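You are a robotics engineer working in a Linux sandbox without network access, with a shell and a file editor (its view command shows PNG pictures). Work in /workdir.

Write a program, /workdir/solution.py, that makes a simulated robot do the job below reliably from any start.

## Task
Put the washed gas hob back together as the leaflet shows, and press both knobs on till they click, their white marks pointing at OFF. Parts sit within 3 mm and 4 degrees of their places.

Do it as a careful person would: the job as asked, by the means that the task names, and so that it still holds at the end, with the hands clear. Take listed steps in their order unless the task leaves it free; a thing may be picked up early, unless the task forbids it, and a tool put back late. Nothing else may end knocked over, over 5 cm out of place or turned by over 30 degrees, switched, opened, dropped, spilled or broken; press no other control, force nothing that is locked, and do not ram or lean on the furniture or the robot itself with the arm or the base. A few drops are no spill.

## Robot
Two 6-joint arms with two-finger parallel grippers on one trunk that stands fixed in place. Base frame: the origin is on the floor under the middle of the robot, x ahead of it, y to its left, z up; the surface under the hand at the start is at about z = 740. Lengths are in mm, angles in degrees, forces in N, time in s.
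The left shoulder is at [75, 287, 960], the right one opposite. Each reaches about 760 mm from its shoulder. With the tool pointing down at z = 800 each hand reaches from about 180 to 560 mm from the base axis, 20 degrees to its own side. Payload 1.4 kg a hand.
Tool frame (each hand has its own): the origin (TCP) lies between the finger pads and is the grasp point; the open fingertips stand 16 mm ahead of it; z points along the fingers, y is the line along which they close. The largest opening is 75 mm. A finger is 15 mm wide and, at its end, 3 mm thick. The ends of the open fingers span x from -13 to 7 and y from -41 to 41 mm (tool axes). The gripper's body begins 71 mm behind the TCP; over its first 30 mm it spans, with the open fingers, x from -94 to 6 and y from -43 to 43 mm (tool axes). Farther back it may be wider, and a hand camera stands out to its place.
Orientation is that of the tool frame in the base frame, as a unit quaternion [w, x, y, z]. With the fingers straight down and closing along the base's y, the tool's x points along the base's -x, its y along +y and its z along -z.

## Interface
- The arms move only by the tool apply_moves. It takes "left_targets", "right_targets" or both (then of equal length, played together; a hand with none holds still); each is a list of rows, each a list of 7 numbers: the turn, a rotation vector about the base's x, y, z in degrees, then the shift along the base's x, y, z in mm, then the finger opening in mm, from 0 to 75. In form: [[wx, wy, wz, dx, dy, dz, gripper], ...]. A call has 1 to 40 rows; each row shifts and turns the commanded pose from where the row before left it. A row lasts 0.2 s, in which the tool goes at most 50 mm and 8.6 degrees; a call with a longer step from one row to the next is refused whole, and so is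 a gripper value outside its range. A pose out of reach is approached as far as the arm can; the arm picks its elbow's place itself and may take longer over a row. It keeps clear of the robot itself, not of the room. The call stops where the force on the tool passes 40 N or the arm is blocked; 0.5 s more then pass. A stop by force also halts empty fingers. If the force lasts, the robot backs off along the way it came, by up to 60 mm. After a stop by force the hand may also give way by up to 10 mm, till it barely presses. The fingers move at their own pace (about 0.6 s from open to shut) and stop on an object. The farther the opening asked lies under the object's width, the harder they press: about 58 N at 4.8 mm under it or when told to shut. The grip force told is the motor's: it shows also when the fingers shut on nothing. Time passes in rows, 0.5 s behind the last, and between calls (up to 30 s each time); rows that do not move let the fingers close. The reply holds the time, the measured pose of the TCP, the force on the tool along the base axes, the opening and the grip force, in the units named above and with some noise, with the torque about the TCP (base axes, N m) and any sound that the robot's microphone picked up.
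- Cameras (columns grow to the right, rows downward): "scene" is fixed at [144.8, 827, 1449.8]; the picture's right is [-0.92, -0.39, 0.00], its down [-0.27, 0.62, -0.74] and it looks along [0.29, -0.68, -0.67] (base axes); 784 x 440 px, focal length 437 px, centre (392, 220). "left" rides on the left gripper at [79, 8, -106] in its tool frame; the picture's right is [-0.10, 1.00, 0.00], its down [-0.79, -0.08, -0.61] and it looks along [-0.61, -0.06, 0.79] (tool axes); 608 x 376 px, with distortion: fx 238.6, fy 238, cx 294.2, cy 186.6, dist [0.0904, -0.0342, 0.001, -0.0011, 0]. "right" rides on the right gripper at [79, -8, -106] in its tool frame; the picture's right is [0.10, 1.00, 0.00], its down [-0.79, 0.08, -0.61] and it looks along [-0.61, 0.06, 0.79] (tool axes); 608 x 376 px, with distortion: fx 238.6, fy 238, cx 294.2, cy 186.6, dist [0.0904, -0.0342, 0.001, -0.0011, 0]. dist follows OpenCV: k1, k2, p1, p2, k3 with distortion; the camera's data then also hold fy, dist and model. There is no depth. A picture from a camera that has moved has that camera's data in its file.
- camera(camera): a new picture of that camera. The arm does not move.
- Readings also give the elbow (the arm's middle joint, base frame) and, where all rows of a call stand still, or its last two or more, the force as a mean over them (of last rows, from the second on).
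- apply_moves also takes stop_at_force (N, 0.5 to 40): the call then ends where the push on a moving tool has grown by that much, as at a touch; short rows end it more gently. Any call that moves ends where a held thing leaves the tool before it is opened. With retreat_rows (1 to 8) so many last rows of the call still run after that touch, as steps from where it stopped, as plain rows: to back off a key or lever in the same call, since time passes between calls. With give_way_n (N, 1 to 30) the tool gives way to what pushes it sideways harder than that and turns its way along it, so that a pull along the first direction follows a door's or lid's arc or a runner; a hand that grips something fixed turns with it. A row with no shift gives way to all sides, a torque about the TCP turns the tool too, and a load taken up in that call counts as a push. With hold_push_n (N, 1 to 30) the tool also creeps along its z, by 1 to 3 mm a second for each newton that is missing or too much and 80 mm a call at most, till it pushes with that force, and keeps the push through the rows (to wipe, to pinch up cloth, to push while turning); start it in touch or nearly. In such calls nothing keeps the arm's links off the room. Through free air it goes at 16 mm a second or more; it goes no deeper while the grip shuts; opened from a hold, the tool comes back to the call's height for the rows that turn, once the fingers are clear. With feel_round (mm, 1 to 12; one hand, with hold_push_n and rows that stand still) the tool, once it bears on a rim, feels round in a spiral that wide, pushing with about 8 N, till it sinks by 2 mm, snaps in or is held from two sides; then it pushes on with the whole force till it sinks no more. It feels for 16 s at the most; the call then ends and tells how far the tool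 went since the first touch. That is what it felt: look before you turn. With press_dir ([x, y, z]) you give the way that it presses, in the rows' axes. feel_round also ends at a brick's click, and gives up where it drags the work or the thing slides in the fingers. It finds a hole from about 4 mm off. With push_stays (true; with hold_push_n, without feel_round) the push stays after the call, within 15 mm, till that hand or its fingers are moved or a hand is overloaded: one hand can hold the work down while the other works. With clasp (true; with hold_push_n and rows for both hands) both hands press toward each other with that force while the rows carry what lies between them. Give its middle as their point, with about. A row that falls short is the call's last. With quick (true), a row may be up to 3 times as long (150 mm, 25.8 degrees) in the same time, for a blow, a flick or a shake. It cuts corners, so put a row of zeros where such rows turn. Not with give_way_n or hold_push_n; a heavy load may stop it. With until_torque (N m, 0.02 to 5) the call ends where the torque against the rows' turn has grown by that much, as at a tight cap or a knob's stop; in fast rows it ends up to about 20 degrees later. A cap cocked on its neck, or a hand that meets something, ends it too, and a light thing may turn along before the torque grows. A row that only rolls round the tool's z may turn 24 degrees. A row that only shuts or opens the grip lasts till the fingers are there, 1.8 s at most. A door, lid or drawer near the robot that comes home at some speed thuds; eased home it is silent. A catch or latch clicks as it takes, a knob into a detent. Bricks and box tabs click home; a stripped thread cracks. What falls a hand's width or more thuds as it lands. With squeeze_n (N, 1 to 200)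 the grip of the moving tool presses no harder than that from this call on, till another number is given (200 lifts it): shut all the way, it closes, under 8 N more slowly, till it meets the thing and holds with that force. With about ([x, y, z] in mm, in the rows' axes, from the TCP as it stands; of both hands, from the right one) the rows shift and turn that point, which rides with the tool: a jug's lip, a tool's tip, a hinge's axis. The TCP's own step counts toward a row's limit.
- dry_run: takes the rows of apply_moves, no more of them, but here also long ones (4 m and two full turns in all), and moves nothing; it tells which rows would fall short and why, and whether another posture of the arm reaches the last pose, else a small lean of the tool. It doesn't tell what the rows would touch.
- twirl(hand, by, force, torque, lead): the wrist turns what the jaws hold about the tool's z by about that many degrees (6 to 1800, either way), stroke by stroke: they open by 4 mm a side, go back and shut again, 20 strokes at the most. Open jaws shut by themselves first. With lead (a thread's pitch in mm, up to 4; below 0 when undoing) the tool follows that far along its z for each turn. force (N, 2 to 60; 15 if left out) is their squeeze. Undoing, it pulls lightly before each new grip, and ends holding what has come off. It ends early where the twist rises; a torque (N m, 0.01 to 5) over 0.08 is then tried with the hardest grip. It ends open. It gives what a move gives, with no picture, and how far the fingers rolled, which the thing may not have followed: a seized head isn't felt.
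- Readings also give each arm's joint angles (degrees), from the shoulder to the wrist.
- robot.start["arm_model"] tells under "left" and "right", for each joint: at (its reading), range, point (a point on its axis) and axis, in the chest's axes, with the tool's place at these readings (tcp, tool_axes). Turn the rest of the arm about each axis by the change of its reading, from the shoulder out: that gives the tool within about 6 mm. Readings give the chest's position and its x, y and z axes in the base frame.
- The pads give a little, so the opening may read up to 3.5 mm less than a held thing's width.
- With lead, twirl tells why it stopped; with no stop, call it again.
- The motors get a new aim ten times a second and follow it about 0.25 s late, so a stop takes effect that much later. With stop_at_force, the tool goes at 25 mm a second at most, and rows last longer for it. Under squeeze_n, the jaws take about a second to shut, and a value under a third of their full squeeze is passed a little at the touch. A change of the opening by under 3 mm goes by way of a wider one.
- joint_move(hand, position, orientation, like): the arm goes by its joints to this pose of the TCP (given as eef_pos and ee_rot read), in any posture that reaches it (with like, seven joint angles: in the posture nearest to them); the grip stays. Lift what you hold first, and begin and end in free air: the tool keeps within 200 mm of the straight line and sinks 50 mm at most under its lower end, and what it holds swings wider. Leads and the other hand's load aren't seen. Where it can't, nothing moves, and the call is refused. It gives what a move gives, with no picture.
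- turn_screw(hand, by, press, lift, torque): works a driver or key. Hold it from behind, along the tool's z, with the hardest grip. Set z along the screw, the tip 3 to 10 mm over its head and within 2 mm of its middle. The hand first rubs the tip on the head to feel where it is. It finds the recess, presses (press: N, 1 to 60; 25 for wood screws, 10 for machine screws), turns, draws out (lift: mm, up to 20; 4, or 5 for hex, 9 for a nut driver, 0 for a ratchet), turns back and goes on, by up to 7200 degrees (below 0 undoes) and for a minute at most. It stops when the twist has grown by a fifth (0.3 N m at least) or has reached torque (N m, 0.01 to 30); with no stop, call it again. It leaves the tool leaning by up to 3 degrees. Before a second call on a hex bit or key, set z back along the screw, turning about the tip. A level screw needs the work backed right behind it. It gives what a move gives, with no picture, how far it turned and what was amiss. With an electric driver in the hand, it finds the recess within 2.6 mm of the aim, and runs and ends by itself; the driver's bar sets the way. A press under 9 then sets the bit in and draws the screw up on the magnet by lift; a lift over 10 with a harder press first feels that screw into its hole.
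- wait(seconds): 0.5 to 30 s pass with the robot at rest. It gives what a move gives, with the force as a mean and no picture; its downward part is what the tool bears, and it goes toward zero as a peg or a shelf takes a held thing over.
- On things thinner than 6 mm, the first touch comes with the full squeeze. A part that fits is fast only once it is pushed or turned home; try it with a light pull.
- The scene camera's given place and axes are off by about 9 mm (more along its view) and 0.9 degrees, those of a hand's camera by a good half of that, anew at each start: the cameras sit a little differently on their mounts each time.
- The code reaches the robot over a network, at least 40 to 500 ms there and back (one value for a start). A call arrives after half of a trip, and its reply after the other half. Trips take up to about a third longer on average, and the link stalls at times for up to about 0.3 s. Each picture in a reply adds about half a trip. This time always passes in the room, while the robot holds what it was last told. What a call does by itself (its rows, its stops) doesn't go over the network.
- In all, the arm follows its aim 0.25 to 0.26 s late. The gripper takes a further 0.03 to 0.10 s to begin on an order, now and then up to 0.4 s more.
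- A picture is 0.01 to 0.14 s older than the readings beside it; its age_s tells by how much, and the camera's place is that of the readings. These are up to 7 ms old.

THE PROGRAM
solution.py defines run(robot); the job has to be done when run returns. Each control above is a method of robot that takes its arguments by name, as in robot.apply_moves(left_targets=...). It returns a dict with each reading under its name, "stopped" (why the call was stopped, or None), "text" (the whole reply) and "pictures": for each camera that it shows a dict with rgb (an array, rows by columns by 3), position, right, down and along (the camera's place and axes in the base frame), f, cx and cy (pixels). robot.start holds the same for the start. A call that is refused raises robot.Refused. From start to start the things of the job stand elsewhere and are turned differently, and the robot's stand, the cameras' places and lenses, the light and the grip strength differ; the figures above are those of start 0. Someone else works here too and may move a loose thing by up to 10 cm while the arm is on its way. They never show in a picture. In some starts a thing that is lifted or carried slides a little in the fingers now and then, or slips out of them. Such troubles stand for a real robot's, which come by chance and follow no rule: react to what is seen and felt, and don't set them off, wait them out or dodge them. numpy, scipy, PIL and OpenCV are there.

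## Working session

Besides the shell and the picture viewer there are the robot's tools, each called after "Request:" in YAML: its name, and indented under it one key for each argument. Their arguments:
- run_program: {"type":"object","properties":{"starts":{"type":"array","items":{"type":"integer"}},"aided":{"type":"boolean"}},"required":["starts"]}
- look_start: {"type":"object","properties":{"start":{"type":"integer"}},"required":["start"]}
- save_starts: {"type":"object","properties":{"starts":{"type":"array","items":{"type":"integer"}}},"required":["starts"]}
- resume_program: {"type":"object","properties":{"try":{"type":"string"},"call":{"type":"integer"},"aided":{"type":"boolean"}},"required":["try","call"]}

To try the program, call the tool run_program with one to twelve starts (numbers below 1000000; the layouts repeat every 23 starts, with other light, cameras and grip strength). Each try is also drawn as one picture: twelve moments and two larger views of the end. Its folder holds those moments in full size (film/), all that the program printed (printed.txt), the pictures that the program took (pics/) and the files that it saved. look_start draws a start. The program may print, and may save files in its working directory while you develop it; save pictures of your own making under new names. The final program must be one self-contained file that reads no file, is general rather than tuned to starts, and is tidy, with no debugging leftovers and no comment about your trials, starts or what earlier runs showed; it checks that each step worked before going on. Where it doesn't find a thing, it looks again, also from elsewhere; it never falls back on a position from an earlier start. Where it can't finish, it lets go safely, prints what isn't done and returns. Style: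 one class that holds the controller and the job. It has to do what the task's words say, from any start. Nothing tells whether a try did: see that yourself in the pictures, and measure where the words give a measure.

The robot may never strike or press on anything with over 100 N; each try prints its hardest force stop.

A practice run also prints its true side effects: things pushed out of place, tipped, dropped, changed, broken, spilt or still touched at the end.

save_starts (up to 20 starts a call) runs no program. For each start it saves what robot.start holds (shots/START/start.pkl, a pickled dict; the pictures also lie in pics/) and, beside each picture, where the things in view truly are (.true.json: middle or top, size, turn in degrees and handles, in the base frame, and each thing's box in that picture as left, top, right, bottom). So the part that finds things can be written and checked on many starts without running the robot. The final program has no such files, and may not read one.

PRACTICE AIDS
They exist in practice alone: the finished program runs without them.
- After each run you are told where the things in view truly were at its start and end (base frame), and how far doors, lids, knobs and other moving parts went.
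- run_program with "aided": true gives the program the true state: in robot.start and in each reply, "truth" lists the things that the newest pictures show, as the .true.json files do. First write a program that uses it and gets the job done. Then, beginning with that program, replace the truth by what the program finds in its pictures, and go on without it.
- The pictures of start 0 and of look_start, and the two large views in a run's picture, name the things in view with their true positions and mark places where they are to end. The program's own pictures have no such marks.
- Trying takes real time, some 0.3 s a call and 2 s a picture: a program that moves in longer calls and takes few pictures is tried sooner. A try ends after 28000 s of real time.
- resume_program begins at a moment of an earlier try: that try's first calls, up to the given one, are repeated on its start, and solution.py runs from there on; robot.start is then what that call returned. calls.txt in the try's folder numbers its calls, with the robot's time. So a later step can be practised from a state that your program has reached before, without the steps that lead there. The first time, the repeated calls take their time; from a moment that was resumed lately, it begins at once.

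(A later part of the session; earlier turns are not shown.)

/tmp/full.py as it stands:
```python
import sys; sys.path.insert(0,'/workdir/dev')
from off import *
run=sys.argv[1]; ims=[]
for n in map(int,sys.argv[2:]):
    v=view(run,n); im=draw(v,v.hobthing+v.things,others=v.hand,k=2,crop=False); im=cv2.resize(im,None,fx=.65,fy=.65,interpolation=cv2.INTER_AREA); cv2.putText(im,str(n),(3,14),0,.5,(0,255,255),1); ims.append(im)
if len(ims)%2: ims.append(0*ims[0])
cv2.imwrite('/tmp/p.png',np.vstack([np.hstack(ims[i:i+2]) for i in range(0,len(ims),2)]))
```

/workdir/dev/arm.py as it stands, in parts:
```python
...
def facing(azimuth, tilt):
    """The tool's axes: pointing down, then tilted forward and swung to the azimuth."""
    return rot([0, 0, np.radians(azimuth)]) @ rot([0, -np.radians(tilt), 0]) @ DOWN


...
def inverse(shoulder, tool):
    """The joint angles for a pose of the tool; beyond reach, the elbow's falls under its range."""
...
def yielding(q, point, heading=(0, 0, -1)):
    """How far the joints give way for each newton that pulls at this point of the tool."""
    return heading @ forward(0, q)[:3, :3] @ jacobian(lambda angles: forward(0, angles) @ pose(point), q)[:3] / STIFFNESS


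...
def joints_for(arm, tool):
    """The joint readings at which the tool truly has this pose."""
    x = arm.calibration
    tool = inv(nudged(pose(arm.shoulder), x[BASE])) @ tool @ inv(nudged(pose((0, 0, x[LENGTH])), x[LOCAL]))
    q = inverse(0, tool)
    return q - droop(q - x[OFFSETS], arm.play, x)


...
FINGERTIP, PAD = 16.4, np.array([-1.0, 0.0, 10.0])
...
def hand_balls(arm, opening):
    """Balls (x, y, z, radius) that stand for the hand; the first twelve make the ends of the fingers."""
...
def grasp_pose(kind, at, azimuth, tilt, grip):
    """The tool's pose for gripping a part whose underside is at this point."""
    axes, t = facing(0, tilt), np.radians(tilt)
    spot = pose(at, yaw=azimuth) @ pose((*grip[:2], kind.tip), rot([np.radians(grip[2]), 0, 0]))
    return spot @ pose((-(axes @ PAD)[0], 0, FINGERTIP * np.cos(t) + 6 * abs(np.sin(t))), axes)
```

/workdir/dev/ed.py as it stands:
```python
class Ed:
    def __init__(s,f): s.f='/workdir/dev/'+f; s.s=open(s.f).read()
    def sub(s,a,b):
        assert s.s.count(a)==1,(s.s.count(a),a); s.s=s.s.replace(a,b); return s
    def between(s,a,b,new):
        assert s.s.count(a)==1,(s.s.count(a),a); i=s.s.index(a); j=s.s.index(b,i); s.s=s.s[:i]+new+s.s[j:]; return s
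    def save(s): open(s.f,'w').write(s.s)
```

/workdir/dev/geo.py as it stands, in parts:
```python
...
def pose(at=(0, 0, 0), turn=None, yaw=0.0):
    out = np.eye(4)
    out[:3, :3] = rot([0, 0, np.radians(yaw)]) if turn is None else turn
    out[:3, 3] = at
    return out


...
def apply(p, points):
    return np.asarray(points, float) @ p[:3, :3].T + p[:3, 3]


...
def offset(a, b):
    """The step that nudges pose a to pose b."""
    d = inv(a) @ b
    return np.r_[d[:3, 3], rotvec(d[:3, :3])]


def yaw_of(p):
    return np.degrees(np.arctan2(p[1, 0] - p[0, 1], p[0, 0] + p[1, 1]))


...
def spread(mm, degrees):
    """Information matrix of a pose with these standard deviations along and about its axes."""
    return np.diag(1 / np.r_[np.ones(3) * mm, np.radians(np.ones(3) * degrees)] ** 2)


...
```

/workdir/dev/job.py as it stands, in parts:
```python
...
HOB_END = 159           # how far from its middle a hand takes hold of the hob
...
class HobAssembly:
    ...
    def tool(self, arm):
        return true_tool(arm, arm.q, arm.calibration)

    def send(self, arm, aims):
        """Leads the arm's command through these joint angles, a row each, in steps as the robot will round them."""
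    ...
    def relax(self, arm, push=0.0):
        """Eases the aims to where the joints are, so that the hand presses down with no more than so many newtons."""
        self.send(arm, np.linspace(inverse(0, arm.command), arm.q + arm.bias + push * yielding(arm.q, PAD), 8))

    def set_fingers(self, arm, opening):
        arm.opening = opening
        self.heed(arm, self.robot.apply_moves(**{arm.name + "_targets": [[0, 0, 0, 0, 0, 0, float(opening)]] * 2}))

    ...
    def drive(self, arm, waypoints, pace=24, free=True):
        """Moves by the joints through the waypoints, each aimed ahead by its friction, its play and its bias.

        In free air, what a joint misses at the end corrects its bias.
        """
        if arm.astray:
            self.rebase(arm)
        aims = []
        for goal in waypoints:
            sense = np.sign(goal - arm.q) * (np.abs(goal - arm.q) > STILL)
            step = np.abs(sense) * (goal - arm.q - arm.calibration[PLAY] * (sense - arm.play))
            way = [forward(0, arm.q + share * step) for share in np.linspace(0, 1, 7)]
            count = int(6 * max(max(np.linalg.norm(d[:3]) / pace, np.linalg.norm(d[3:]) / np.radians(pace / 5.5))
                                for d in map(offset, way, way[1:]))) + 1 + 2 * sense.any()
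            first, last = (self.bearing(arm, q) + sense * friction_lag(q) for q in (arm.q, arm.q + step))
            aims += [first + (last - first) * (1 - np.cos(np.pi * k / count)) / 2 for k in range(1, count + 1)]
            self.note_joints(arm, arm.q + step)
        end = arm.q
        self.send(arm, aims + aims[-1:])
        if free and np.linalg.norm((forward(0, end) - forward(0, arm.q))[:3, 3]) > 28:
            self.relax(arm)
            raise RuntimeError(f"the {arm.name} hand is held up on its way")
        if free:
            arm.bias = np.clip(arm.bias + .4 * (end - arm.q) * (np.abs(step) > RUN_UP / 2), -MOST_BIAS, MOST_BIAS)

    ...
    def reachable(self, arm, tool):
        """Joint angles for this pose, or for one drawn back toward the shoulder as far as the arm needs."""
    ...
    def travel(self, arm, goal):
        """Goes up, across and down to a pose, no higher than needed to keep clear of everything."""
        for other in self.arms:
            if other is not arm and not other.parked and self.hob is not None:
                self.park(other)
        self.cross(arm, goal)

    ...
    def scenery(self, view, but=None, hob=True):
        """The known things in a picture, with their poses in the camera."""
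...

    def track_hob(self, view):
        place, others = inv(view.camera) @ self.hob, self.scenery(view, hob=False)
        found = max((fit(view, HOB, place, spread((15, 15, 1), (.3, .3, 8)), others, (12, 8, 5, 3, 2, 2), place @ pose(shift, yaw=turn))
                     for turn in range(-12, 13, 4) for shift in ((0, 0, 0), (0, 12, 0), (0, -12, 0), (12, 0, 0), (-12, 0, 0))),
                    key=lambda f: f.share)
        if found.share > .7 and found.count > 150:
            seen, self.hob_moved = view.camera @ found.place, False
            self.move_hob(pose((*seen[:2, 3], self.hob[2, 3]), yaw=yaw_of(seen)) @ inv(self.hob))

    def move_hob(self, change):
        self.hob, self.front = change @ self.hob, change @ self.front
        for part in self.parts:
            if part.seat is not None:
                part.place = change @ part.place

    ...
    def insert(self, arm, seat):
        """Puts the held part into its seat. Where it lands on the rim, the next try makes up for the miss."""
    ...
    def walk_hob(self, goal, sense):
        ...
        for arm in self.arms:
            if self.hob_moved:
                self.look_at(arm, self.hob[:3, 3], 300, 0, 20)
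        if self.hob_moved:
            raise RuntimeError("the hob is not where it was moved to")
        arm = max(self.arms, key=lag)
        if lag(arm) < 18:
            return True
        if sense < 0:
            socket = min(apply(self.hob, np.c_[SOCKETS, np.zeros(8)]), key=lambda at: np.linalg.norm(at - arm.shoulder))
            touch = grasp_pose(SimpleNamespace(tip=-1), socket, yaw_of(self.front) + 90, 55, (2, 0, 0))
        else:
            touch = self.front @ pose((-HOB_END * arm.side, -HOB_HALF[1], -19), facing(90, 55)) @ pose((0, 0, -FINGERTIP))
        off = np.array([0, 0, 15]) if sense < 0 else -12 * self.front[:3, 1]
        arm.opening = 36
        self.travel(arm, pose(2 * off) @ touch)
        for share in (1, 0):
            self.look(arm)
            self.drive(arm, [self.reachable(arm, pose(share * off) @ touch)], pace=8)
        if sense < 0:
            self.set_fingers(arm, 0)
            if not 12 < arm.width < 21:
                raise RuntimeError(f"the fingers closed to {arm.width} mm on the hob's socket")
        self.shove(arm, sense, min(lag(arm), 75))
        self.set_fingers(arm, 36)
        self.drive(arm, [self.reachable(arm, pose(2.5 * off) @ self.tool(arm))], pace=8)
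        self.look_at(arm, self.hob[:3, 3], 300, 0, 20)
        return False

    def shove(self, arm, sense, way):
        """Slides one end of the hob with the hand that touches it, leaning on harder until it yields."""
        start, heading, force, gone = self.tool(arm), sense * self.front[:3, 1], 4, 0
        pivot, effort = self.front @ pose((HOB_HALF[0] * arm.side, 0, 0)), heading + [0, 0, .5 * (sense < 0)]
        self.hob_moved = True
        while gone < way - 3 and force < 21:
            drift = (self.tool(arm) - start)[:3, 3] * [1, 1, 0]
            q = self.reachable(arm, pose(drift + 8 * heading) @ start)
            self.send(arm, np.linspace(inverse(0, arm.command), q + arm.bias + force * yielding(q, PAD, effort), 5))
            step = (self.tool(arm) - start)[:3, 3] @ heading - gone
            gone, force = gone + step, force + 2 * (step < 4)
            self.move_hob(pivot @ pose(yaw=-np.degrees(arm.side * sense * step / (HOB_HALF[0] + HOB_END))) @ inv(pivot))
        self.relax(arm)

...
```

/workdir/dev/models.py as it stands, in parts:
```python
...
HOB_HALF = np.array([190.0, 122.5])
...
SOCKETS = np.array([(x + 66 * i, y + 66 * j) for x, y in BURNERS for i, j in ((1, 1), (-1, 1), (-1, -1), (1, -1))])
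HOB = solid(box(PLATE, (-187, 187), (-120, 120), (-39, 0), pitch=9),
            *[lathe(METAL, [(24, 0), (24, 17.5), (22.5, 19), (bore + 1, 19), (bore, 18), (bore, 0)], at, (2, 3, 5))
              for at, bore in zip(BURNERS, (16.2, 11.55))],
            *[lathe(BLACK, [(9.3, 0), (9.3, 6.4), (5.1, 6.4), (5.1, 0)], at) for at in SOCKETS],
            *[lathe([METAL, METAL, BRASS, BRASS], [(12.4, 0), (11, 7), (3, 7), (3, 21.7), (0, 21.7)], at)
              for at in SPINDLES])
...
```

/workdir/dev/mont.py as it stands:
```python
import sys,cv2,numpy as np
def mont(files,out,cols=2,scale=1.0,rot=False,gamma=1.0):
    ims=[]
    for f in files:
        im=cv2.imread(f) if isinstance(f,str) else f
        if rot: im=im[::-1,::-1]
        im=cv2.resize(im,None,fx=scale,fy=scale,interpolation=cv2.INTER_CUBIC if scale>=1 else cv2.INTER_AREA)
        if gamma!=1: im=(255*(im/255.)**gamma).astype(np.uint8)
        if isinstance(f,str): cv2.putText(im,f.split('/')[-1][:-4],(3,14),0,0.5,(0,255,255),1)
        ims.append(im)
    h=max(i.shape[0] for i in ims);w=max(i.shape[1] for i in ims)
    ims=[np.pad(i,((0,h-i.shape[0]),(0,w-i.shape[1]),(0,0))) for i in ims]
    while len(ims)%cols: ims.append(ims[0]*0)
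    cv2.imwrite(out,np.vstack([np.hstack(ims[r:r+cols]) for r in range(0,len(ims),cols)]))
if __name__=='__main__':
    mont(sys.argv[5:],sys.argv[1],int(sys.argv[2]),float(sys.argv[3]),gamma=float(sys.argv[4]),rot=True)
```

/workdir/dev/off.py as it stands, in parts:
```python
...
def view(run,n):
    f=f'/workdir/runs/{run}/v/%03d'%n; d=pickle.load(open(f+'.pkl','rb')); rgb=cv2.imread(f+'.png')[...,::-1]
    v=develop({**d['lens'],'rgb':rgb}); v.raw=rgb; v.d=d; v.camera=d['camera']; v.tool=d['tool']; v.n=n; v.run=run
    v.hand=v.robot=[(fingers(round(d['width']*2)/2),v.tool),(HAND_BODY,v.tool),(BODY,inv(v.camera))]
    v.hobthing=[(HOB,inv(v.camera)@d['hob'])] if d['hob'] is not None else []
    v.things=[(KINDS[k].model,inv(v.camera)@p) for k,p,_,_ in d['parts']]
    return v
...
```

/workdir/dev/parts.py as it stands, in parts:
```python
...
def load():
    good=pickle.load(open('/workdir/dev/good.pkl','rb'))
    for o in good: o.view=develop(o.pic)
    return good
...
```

Request:
resume_program:
  try: "035_start12"
  call: 265
  aided: true

```text
start 12: the program ran to its end; ended at 1824 s after 460 calls; force stops 5, the hardest at 40 N; side effects: none; picture: runs/037_start12/film.png
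truly, at the start (base frame, mm): gas hob middle [658.0, -8.0, 776.0], turned 90.0 degrees; drip ring middle [455.0, 468.0, 748.0], turned 40.0 degrees; large burner crown middle [414.0, -211.0, 749.0], turned -79.0 degrees; large burner cap middle [467.0, 313.0, 748.0], turned -78.0 degrees; pan support middle [636.0, 392.0, 765.0], turned 165.0 degrees; knob bezel middle [412.0, 156.0, 744.0], turned -27.0 degrees; drip ring middle [462.0, -353.0, 748.0], turned 87.0 degrees; small burner crown middle [386.0, 293.0, 749.0], turned 177.0 degrees; small burner cap middle [476.0, -94.0, 748.0], turned -112.0 degrees; pan support middle [636.0, -321.0, 765.0], turned 80.0 degrees; knob bezel middle [427.0, -25.0, 744.0], turned -100.0 degrees; hob knob middle [445.0, 41.0, 755.0], turned -47.0 degrees; hob knob middle [487.0, -182.0, 755.0], turned 55.0 degrees
truly, at the end (base frame, mm): gas hob middle [588.0, -15.0, 776.0], turned 94.0 degrees; drip ring middle [547.0, 75.0, 798.0], turned -31.0 degrees; large burner crown middle [559.0, -109.0, 811.0], turned -59.0 degrees; large burner cap middle [559.0, -109.0, 822.0], turned -120.0 degrees; pan support middle [547.0, 75.0, 815.0], turned -176.0 degrees; knob bezel middle [669.0, 83.0, 794.0], turned -13.0 degrees; drip ring middle [558.0, -109.0, 798.0], turned 123.0 degrees; small burner crown middle [548.0, 75.0, 811.0], turned 121.0 degrees; small burner cap middle [547.0, 75.0, 822.0], turned -90.0 degrees; pan support middle [559.0, -109.0, 815.0], turned 94.0 degrees; knob bezel middle [681.0, -102.0, 794.0], turned -127.0 degrees; hob knob middle [670.0, 84.0, 814.0], turned 94.0 degrees; hob knob middle [682.0, -102.0, 814.0], turned 93.0 degrees
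Trying again: the right arm was stopped: stopped in row 3 (right hand): the force on the tool passed its limit at 40 N (the readings are from after the stop); the commanded pose is now the measured one
Trying again: the left arm was stopped: stopped in row 5 (left hand): the force on the tool passed its limit at 40 N (the readings are from after the stop); the commanded pose is now the measured one
Trying again: the hob is not where it was moved to
Trying again: the hob is not where it was moved to
Trying again: the hob is not where it was moved to
Trying again: the right arm was stopped: stopped in row 5 (right hand): the force on the tool passed its limit at 40 N (the readings are from after the stop); the commanded pose is now the measured one
Trying again: the right arm was stopped: stopped in row 5 (right hand): the force on the tool passed its limit at 40 N (the readings are from after the stop); the commanded pose is now the measured one
Trying again: the right arm was stopped: stopped in row 5 (right hand): the force on the tool passed its limit at 40 N (the readings are from after the stop); the commanded pose is now the measured one
Trying again: the hob is not where it was moved to
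Trying again: the hob is not where it was moved to
Trying again: the hob is not where it was moved to
Trying again: the hob is not where it was moved to
Trying again: the hob is not where it was moved to
Trying again: the hob is not where it was moved to
The hob could not be pushed back to its place.
The hob is put together.
```

```bash
cd /workdir; grep -E "WALK|PLAN|TROUBLE|SEATED|heard|SEARCH" runs/037_start12/log.txt | cut -c1-130 | head -44; n=$(grep -E "WALK 1" runs/037_start12/log.txt | head -1 | cut -d' ' -f1); W=220 dev/lg 037_start12 $n $((n+62)) | sed 's/array//g'
```

```text
265 0 WALK -1 [0.0 -141.2 0.0 | 0.0 0.0 -0.0]
293 610 WALK -1 [-21.7 -98.0 0.0 | 0.0 0.0 -11.8]
322 674 WALK -1 [-11.3 -61.8 0.0 | 0.0 0.0 -0.4]
348 722 WALK -1 [-8.6 -28.4 0.0 | 0.0 0.0 10.0]
372 775 WALK -1 [-7.7 3.8 0.0 | 0.0 0.0 1.2]
372 775 PLAN pan support right grip (-47, 0, 0) tilt 20 az -10 -> -0 cost 1.2 final [ 481.9 -103.5  791. ] 0.0s
401 837 SEATED pan support True [-0.6 -0.8 -0.6 | 0.1 -0.1 0.0]
401 837 PLAN pan support left grip (-47, 0, 0) tilt 27 az -15 -> -0 cost 0.9 final [483.4  82.5 791. ] 0.0s
426 887 SEATED pan support True [0.4 -0.8 -0.5 | 0.0 0.0 0.1]
426 887 PLAN knob bezel right grip (0, 0, 0) tilt 27 az -10 -> 20 cost 2.1 final [ 603.9 -104.4  791. ] 0.3s
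451 934 SEATED knob bezel True [0.3 0.2 0.0 | -0.1 0.1 0.0]
451 934 PLAN knob bezel left grip (0, 0, 0) tilt 34 az -0 -> -10 cost 4.4 final [605.4  81.6 791. ] 0.2s
470 973 SEATED knob bezel True [0.0 -0.3 0.2 | 0.2 0.1 -0.0]
470 973 PLAN hob knob right grip (0, 0, 0) tilt 34 az -13 -> 20 cost 1.7 final [ 603.9 -104.4  800. ] 0.2s
489 1013   REPLY ['heard: snap']
493 1019 SEATED hob knob True [0.1 0.1 -0.4 | 0.1 0.2 -0.1]
493 1019 PLAN hob knob left grip (0, 0, 0) tilt 3 az -68 -> 60 cost 7.1 RELAY [466.2 317.1 740.7] 1.1s
512 1063 PLAN hob knob left grip (0, 0, 0) tilt 34 az -21 -> -10 cost 2.0 final [605.4  81.6 800. ] 0.2s
537 1104   REPLY ['heard: snap']
541 1110 SEATED hob knob True [0.1 -0.0 -0.1 | 0.3 -0.0 0.3]
543 1114 WALK 1 [-10.7 144.9 0.0 | 0.0 0.0 1.2]
560 1147 TROUBLE the right arm was stopped: stopped in row 3 (right hand): the force on the tool passed its limit at 40 N (the rea
563 1152 WALK 1 [-1.2 132.4 0.0 | 0.0 0.0 -2.7]
584 1201 TROUBLE the left arm was stopped: stopped in row 5 (left hand): the force on the tool passed its limit at 40 N (the readi
587 1206 WALK 1 [-14.7 106.1 0.0 | 0.0 0.0 5.1]
592 1233 TROUBLE the hob is not where it was moved to
594 1246 WALK 1 [-14.7 106.1 0.0 | 0.0 0.0 5.1]
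600 1280 TROUBLE the hob is not where it was moved to
602 1290 WALK 1 [-14.7 106.1 0.0 | 0.0 0.0 5.1]
608 1323 TROUBLE the hob is not where it was moved to
610 1334 WALK 1 [-14.7 106.1 0.0 | 0.0 0.0 5.1]
630 1398 TROUBLE the right arm was stopped: stopped in row 5 (right hand): the force on the tool passed its limit at 40 N (the rea
633 1402 WALK 1 [-15.5 95.5 -0.0 | 0.0 0.0 3.6]
652 1466 TROUBLE the right arm was stopped: stopped in row 5 (right hand): the force on the tool passed its limit at 40 N (the rea
655 1471 WALK 1 [-13.8 87.5 -0.0 | 0.0 0.0 1.7]
674 1524 TROUBLE the right arm was stopped: stopped in row 5 (right hand): the force on the tool passed its limit at 40 N (the rea
677 1528 WALK 1 [-6.2 71.0 -0.0 | 0.0 0.0 -2.9]
683 1562 TROUBLE the hob is not where it was moved to
685 1575 WALK 1 [-6.2 71.0 -0.0 | 0.0 0.0 -2.9]
691 1611 TROUBLE the hob is not where it was moved to
693 1624 WALK 1 [-6.2 71.0 -0.0 | 0.0 0.0 -2.9]
699 1659 TROUBLE the hob is not where it was moved to
701 1672 WALK 1 [-6.2 71.0 -0.0 | 0.0 0.0 -2.9]
707 1709 TROUBLE the hob is not where it was moved to
543 drive [0.3 0.6 40.1] err [-1.5 -0.5 -1.3] bias [0. -0.3 0.2 -0.4 0.1 0.2]
543 RECOVER right None 46.8
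543 WALK 1 [-10.7 144.9 0 | 0 0 1.2]
544 cross left [220. 374.6 1020.] err [1.4 0.7 1.3]
545 cross right [357.5 -168.5 781.4] err [-0.8 -1.9 1.9]
546 look 76 right hob 0.78 46 innov [0.2 0.8 0.2 | 0 0.1 -0.1]
547 drive [12.5 1.5 -1.8] err [-1.4 -2. -1.6] bias [-0.1 -0.1 0.1 -0.3 0.1 0.1]
548 look 77 right hob 0.79 43 innov [-0.2 0 0 | 0 0 -0.0]
549 drive [13.7 0.8 1.6] err [-7.1 -1.2 -2.3] bias [-0.3 0.1 -0.2 -0.8 0.1 0.1]
550 hob [518.8 -10.8] 89.6 (([-12.8, -0.8, 4.6]), 35.6, ([-1. , -0. , -2.2, -5.2, -1.2, 0.5]), ([374.9, -170.3, 776.]))
551 hob [519. -10.8] 89.7 (([-13.7, 1.8, 3.2]), 35.6, ([-1.4, -0.2, -2.8, -7.1, -1.8, 0.7]), ([375.3, -170.3, 776.3]))
552 hob [519.3 -10.8] 89.8 (([-16.3, 1.6, 6.]), 35.6, ([-1.6, -0.5, -3.3, -9. , -2.3, 0.8]), ([375.9, -170.1, 776.4]))
553 hob [519.6 -10.8] 89.8 (([-18.8, 0.8, 4.8]), 35.6, ([-1.8, -0.7, -3.9, -10.7, -2.8, 0.9]), ([376.3, -170. , 776.6]))
554 hob [519.7 -10.8] 89.9 (([-21.2, 1.5, 4.]), 35.6, ([-1.9, -0.9, -4.5, -12.6, -3.3, 1.1]), ([376.5, -170.1, 776.6]))
555 hob [519.9 -10.8] 89.9 (([-20.5, 2. , 3.5]), 35.6, ([-2.1, -1.1, -5.1, -14.5, -3.8, 1.2]), ([376.8, -169.9, 776.8]))
556 hob [521.5 -10.8] 90.4 (([-18.9, 0.4, 2.]), 35.6, ([-2. , -1.3, -5.5, -16.1, -4.2, 1.3]), ([379.8, -170.7, 778.7]))
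557 hob [524.8 -10.7] 91.4 (([-23.7, -1.9, 2.1]), 35.6, ([-2.1, -1.3, -6. , -17.6, -4.4, -0.2]), ([385.9, -172.2, 782.]))
558 hob [528. -10.6] 92.4 (([-23.8, -3.3, 2.9]), 35.6, ([-2.1, -0.8, -6.3, -17.4, -4.3, -0.8]), ([391.8, -173.6, 784.5]))
559 hob [531.6 -10.4] 93.5 (([-22. , -2.2, 3.9]), 35.6, ([-2.1, -0.6, -6.7, -16.9, -4.2, -1.2]), ([398.3, -174.9, 786.4]))
560 REPLY ['stopped in row 3 (right hand): the force on the tool passed its limit at 40 N (the readings are from after the stop); the commanded pose is now the measured one']
560 TROUBLE the right arm was stopped: stopped in row 3 (right hand): the force on the tool passed its limit at 40 N (the readings are from after the stop); the commanded pose is now the measured one
560 RECOVER left None 61.4
560 RECOVER right None 35.8
561 fingers 49.8 49.9 moved [4.8 2.5 4.7]
563 drive [-0.1 0.3 40.] err [2.4 0.5 -0.3] bias [-0.3 -0.1 -0.2 -0.4 0.1 0.1]
563 WALK 1 [-1.2 132.4 0 | 0 0 -2.7]
564 cross right [220. -350. 1020.] err [1.4 -1. 0.5]
565 cross left [461.9 36.4 949.2] err [1.8 0.4 0.8]
566 hob [531.5 -7.8] 93.3 (([0.1, -0.3, 0.6]), 75.1, ([0.2, -0.4, 0.6, -0.4, 0.4, -0.1]), ([464. , 37. , 950.2]))
566 look 78 left hob None innov [-0.1 0.3 -0.1 | 0 0 -0.0]
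567 cross left [362.6 141.7 781.4] err [1.1 1.5 1.9]
568 look 79 left hob 0.86 52 innov [-0.3 -0.1 -0.3 | 0 0 0.0]
569 drive [10.9 -0.7 -2.4] err [-0.3 1. 1.3] bias [-0.2 0. -0.1 0.1 0.3 0.2]
570 look 80 left hob 0.76 45 innov [0.1 -0.1 0.1 | 0 0 0.0]
571 drive [13. 1.4 -1.1] err [-7.4 0.6 -2.] bias [-0. 0.3 -0.5 0.1 0.6 0.2]
572 hob [531.5 -7.8] 93.3 (([-11. , -2.1, 7.]), 36.0, ([1.3, 0.2, -2.4, -3.8, 1.5, -0.3]), ([379.9, 145. , 777.1]))
573 hob [531.7 -7.7] 93.3 (([-14. , -0.4, 4.3]), 35.8, ([1.6, 0. , -2.8, -5.6, 2.4, -0.3]), ([380.3, 144.7, 777.4]))
574 hob [531.9 -7.7] 93.2 (([-16.1, -2.5, 7.2]), 35.8, ([1.9, -0.1, -3.2, -7.6, 3.1, -0.3]), ([380.8, 144.6, 777.4]))
575 hob [532.2 -7.7] 93.1 (([-18.8, -1.6, 4.5]), 35.8, ([2.1, -0.2, -3.8, -9.3, 3.9, -0.6]), ([381.2, 144.5, 777.9]))
576 hob [532.3 -7.7] 93.1 (([-19.5, -1.3, 5.4]), 36.0, ([2.4, -0.4, -4.3, -11.1, 4.4, -1.]), ([381.5, 144.3, 778.]))
577 hob [534.1 -7.6] 92.5 (([-21. , -0.2, 3.5]), 36.0, ([2.3, -0.7, -4.7, -12.2, 5. , -0.7]), ([384.8, 145.4, 779.4]))
578 hob [536.5 -7.5] 91.8 (([-22.2, -0.8, 3.1]), 35.8, ([2.4, -0.6, -5.3, -13.7, 5.9, 0.3]), ([389.1, 147.1, 781.5]))
579 hob [538.1 -7.5] 91.3 (([-23.7, 0.8, 5.6]), 35.8, ([2.7, -0.3, -5.6, -13.8, 5.5, 0.7]), ([391.9, 148. , 782.2]))
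580 hob [541.1 -7.4] 90.4 (([-24.8, 2.4, 5.4]), 35.8, ([2.6, -0.4, -6.1, -15. , 6.3, 1.1]), ([397.4, 149.4, 784.6]))
581 hob [545.1 -7.5] 89.2 (([-24.1, 2. , 5.9]), 35.8, ([2.6, -0.2, -6.1, -14.9, 5.9, 1.3]), ([404.7, 151.2, 786.9]))
582 hob [550.5 -7.6] 87.6 (([-23.3, 1.6, 4.7]), 35.8, ([2.4, 0. , -5.8, -15.3, 5.3, 1.]), ([414.5, 153.1, 789.8]))
583 hob [556.8 -8.] 85.7 (([-24.6, 1. , 8.1]), 35.8, ([2.4, 0.2, -6. , -15. , 4.7, 1.6]), ([425.8, 155.8, 792.4]))
584 REPLY ['stopped in row 5 (left hand): the force on the tool passed its limit at 40 N (the readings are from after the stop); the commanded pose is now the measured one']
584 TROUBLE the left arm was stopped: stopped in row 5 (left hand): the force on the tool passed its limit at 40 N (the readings are from after the stop); the commanded pose is now the measured one
584 RECOVER left None 36.0
585 fingers 50 50 moved [2.9 -1.6 2.5]
587 drive [-0.2 -0.5 40.] err [3.1 0.8 -0.2] bias [-0. 0.1 -0.4 0.2 0.6 0.2]
587 RECOVER right None 49.9
587 WALK 1 [-14.7 106.1 0 | 0 0 5.1]
588 cross left [485.9 36.9 949.2] err [3.4 4. 3.3]
589 look 81 left hob None innov [0.1 0.1 0.1 | 0 0 -0.0]
590 cross left [220. 376. 1020.] err [0. 2.7 2.]
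591 cross right [484.7 -51.1 949.] err [2.9 -3. 1.5]
592 look 82 right hob None innov [0 0 -0.1 | 0 0 0.0]
592 TROUBLE the hob is not where it was moved to
592 RECOVER left None 75.1
592 RECOVER right None 74.9
593 fingers 75 74.9 moved [0.3 -0.5 -0.1]
594 drive [-0. -0. 40.] err [1.6 -2. 0.5] bias [-0.2 0.2 -0.6 0. 0.1 0.1]
594 WALK 1 [-14.7 106.1 0 | 0 0 5.1]
595 cross right [220. -350. 1020.] err [2.1 -2.4 5.]
596 cross left [485.9 36.9 949.2] err [0.6 3.9 0.3]
597 look 83 left hob None innov [0 0 0 | 0 0 -0.0]
598 cross left [220. 376. 1020.] err [-0.4 2.2 1.8]
599 cross right [484.7 -51.1 949.] err [2.4 -3.3 1.7]
600 look 84 right hob None innov [0 0 0 | 0 0 0.0]
600 TROUBLE the hob is not where it was moved to
600 RECOVER left None 75.1
600 RECOVER right None 74.9
601 fingers 75 74.9 moved [0.5 -0.3 0.3]
602 drive [-0.1 -0. 40.1] err [1.4 -1.8 1.2] bias [-0.1 0.4 -1. 0.4 0.1 0.1]
602 WALK 1 [-14.7 106.1 0 | 0 0 5.1]
603 cross right [220. -350. 1020.] err [3.5 -1.1 5.7]
604 cross left [485.9 36.9 949.2] err [3.3 4.3 0.8]
605 look 85 left hob None innov [0 0 0 | 0 0 -0.0]
```

```bash
cd /workdir; cat > /tmp/th.py <<'E'
import sys; sys.path.insert(0,'/workdir/dev')
from off import *
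run=sys.argv[1]
for n in map(int,sys.argv[2:]):
    v=view(run,n); place=v.hobthing[0][1]; others=v.hand+v.things
    fs=[fit(v,HOB,place,spread((15,15,1),(.3,.3,8)),others,(12,8,5,3,2,2),place@pose(shift,yaw=turn)) for turn in range(-12,13,4) for shift in ((0,0,0),(0,12,0),(0,-12,0),(12,0,0),(-12,0,0))]
    fs.sort(key=lambda f:-f.share)
    print(n,[(round(f.share,2),f.count,offset(place,f.place)[[0,1,5]].round(2)*[1,1,57]) for f in fs[:12:3]])
E
python3 /tmp/th.py 037_start12 78 81 82 83 84 | sed 's/array//g; s/np.float64//g; s/np.int64//g'; python3 /tmp/full.py 037_start12 77 78 81 82
```

```text
78 [((0.9), (177), ([-0.  , -0.01, -0.  ])), ((0.9), (176), ([ 0.01, -0.01, -0.  ])), ((0.9), (176), ([ 0.01, -0.01, -0.  ])), ((0.77), (150), ([-0.3 ,  0.03,  0.57]))]
81 [((0.71), (136), ([-4.39, -3.82, -1.14])), ((0.71), (133), ([-4.4 , -3.82, -1.14])), ((0.46), (105), ([-9.17, -4.96, -3.42])), ((0.3), (88), ([-4.71, 12.42,  3.99]))]
82 [((0.66), (133), ([-5.08, -4.02, -1.14])), ((0.63), (126), ([-5.07, -4.1 , -1.14])), ((0.62), (124), ([-5.13, -4.05, -1.14])), ((0.59), (118), ([-5.08, -4.02, -1.14]))]
83 [((0.72), (146), ([-3.89, -3.94, -0.57])), ((0.72), (144), ([-3.89, -3.94, -0.57])), ((0.41), (98), ([-8.8 , -5.07, -3.42])), ((0.31), (96), ([-1.79,  5.68, -3.99]))]
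84 [((0.64), (133), ([-4.81, -4.19, -1.14])), ((0.62), (130), ([-4.83, -4.19, -1.14])), ((0.62), (132), ([-4.79, -4.24, -1.14])), ((0.61), (126), ([-4.83, -4.13, -1.14]))]
```

View /tmp/p.png

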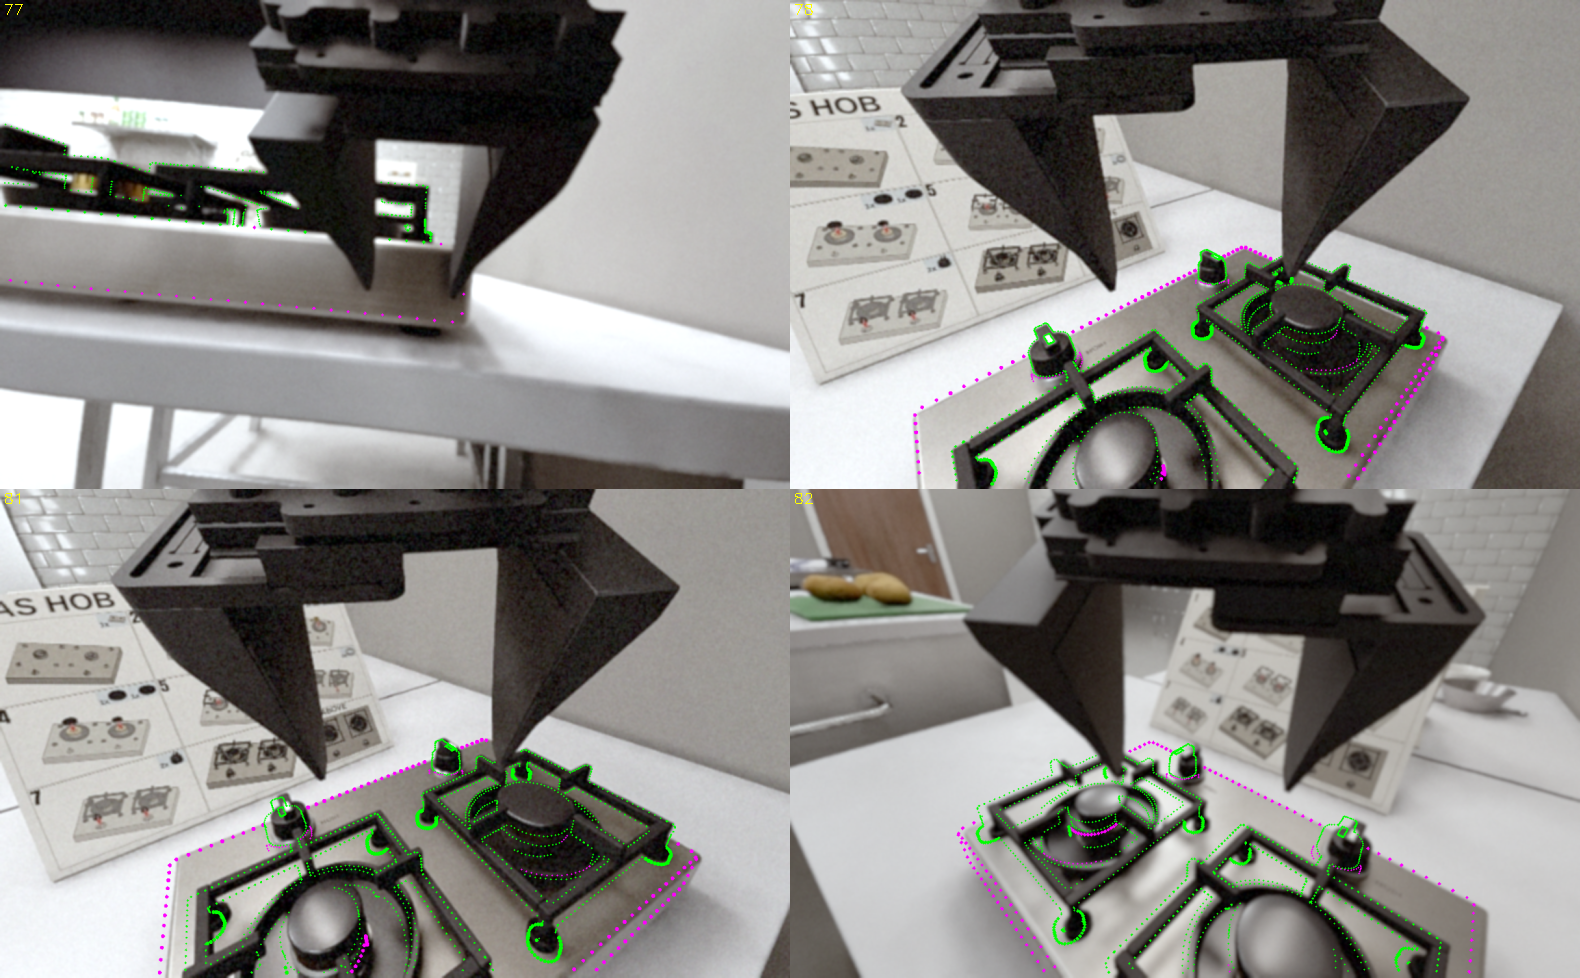

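```bash
cd /workdir/dev; cat > /tmp/t.py <<'E'
import sys; sys.path.insert(0,'/workdir/dev')
from off import *
st=pickle.load(open('/workdir/runs/037_start12/v/state543.pkl','rb'))
for a in st['arms']:
    arm=SimpleNamespace(**a)
    for d in (0,130):
      for roll in (90,-90):
        T=st['front']@pose((-159*arm.side,-122+d,-19),facing(90,52))@pose((0,0,-FINGERTIP),yaw=roll)
        q=joints_for(arm,T); print(arm.name,d,roll,np.degrees(q).round(),np.degrees(20*yielding(q,(0,0,16),(1,0,0))).round(), apply(T,hand_balls(arm,0)[:,:3])[:,2].__sub__(hand_balls(arm,0)[:,3]).min().round())
E
python3 /tmp/t.py
```

```text
left 0 90 [-45.  33. 146. -41.  32. -58.] [  2.  -2.  -4. -14.   4.  -3.] 770.0
left 0 -90 [-28.  32. 160. -59.  20. 109.] [  2.  -2.  -5. -17.   8.   3.] 770.0
left 130 90 [-31.  43. 121. -31.  22. -69.] [  2.  -2.  -5. -16.   1.  -3.] 770.0
left 130 -90 [-18.  40. 131. -41.  12. 102.] [  2.  -3.  -5. -18.   7.   3.] 770.0
right 0 90 [  23.   33.  162.  -61.  -18. -105.] [ -2.  -3.  -6. -18.  -7.  -3.] 770.0
right 0 -90 [ 41.  33. 149. -43. -31.  61.] [ -2.  -2.  -5. -15.  -3.   3.] 770.0
right 130 90 [ 14.  40. 132. -41. -11. -99.] [ -2.  -3.  -6. -19.  -6.  -3.] 770.0
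right 130 -90 [ 28.  43. 123. -32. -21.  71.] [ -2.  -3.  -5. -17.  -1.   3.] 770.0
```

```bash
cd /workdir/dev; PYTHONPATH=. python3 - <<'E'
from ed import Ed
e=Ed('job.py')
e.between('''    def track_hob(self''','''    def move_hob''','''    def track_hob(self, view):
        """Measures the hob anew after it has been moved: roughly at first, and then with its parts drawn along."""
        rough = [pose((x, y, 0), yaw=turn) for x, y in ((0, 0), (0, 12), (0, -12), (12, 0), (-12, 0)) for turn in range(-12, 13, 4)]
        for starts in (rough, [pose()]):
            place, others = inv(view.camera) @ self.hob, self.scenery(view, hob=False)
            found = max((fit(view, HOB, place, spread((15, 15, 1), (.3, .3, 8)), others, (12, 8, 5, 3, 2, 2), place @ start)
                         for start in starts), key=lambda f: f.share)
            if found.share > .5 and found.count > 80:
                seen = view.camera @ found.place
                self.move_hob(pose((*seen[:2, 3], self.hob[2, 3]), yaw=yaw_of(seen)) @ inv(self.hob))
        self.hob_moved = found.share < .65 or found.count < 100

''')
e.between('''        if sense < 0:
            socket = min''','''        self.travel(arm, pose(2 * off)''','''        if sense < 0:
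            socket = min(apply(self.hob, np.c_[SOCKETS, np.zeros(8)]), key=lambda at: np.linalg.norm(at - arm.shoulder))
            touch = grasp_pose(SimpleNamespace(tip=-1), socket, yaw_of(self.front) + 90, 55, (2, 0, 0))
            off, arm.opening = np.array([0, 0, 15]), 36
        else:       # with the hand on its side, nothing but the fingertips meets the hob
            touch = self.front @ pose((-HOB_END * arm.side, -HOB_HALF[1], -22), facing(90, 55))
            touch = touch @ pose((0, 0, -FINGERTIP), yaw=90 * arm.side)
            off, arm.opening = -15 * self.front[:3, 1], 3
''')
e.sub('''        self.set_fingers(arm, 36)
        self.drive''','''        self.set_fingers(arm, 36 if sense < 0 else 3)
        self.drive''')
e.between('''        start, heading, force, gone =''','''        self.relax(arm)

    # ---''','''        start, heading, force, moved = self.tool(arm), sense * self.front[:3, 1], 4, np.zeros(3)
        pivot, effort = self.front @ pose((HOB_HALF[0] * arm.side, 0, 0)), heading + [0, 0, .5 if sense < 0 else -.1]
        self.hob_moved = True
        while moved @ heading < way - 3 and abs(moved[2]) < 10 and force < 21:
            q = self.reachable(arm, pose(moved * [1, 1, 0] + 8 * heading) @ start)
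            self.send(arm, np.linspace(inverse(0, arm.command), q + arm.bias + force * yielding(q, PAD, effort), 5))
            step = (self.tool(arm) - start)[:3, 3] - moved
            moved, force = moved + step, force + 2 * (step @ heading < 4)
            turn = np.degrees(step @ self.front[:3, 1] / (HOB_HALF[0] + HOB_END))
            self.move_hob(pivot @ pose(yaw=-arm.side * turn) @ inv(pivot))
''')
e.save()
E
cat > /workdir/solution.py <<'F'
import sys; sys.path.insert(0,'/workdir/dev'); import debug
def run(robot): debug.run(robot,stop=None,resume=('037_start12',543))
F
python3 -c "import debug"
```

```text
(no output)
```

Request:
resume_program:
  try: "037_start12"
  call: 543
  aided: true

```text
start 12: the program ran to its end; ended at 1812 s after 166 calls; force stops 1, the hardest at 40 N; side effects: none; picture: runs/038_start12/film.png
truly, at the start (base frame, mm): gas hob middle [658.0, -8.0, 776.0], turned 90.0 degrees; drip ring middle [455.0, 468.0, 748.0], turned 40.0 degrees; large burner crown middle [414.0, -211.0, 749.0], turned -79.0 degrees; large burner cap middle [467.0, 313.0, 748.0], turned -78.0 degrees; pan support middle [636.0, 392.0, 765.0], turned 165.0 degrees; knob bezel middle [412.0, 156.0, 744.0], turned -27.0 degrees; drip ring middle [462.0, -353.0, 748.0], turned 87.0 degrees; small burner crown middle [386.0, 293.0, 749.0], turned 177.0 degrees; small burner cap middle [476.0, -94.0, 748.0], turned -112.0 degrees; pan support middle [636.0, -321.0, 765.0], turned 80.0 degrees; knob bezel middle [427.0, -25.0, 744.0], turned -100.0 degrees; hob knob middle [445.0, 41.0, 755.0], turned -47.0 degrees; hob knob middle [487.0, -182.0, 755.0], turned 55.0 degrees
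truly, at the end (base frame, mm): gas hob middle [575.0, -16.0, 776.0], turned 85.0 degrees; drip ring middle [548.0, 79.0, 798.0], turned -40.0 degrees; large burner crown middle [532.0, -105.0, 811.0], turned -68.0 degrees; large burner cap middle [531.0, -105.0, 822.0], turned -129.0 degrees; pan support middle [548.0, 79.0, 815.0], turned 175.0 degrees; knob bezel middle [670.0, 68.0, 794.0], turned -22.0 degrees; drip ring middle [531.0, -104.0, 798.0], turned 114.0 degrees; small burner crown middle [548.0, 79.0, 811.0], turned 112.0 degrees; small burner cap middle [548.0, 79.0, 822.0], turned -99.0 degrees; pan support middle [532.0, -105.0, 815.0], turned 85.0 degrees; knob bezel middle [653.0, -116.0, 794.0], turned -135.0 degrees; hob knob middle [671.0, 68.0, 814.0], turned 86.0 degrees; hob knob middle [654.0, -117.0, 814.0], turned 85.0 degrees
Trying again: the right arm was stopped: stopped in row 5 (right hand): the force on the tool passed its limit at 40 N (the readings are from after the stop); the commanded pose is now the measured one
Trying again: the hob is not where it was moved to
Trying again: the hob is not where it was moved to
Trying again: the hob is not where it was moved to
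Trying again: the hob is not where it was moved to
Trying again: the hob is not where it was moved to
Trying again: the hob is not where it was moved to
Trying again: the hob is not where it was moved to
Trying again: the hob is not where it was moved to
Trying again: the hob is not where it was moved to
Trying again: the hob is not where it was moved to
The hob could not be pushed back to its place.
The hob is put together.
```

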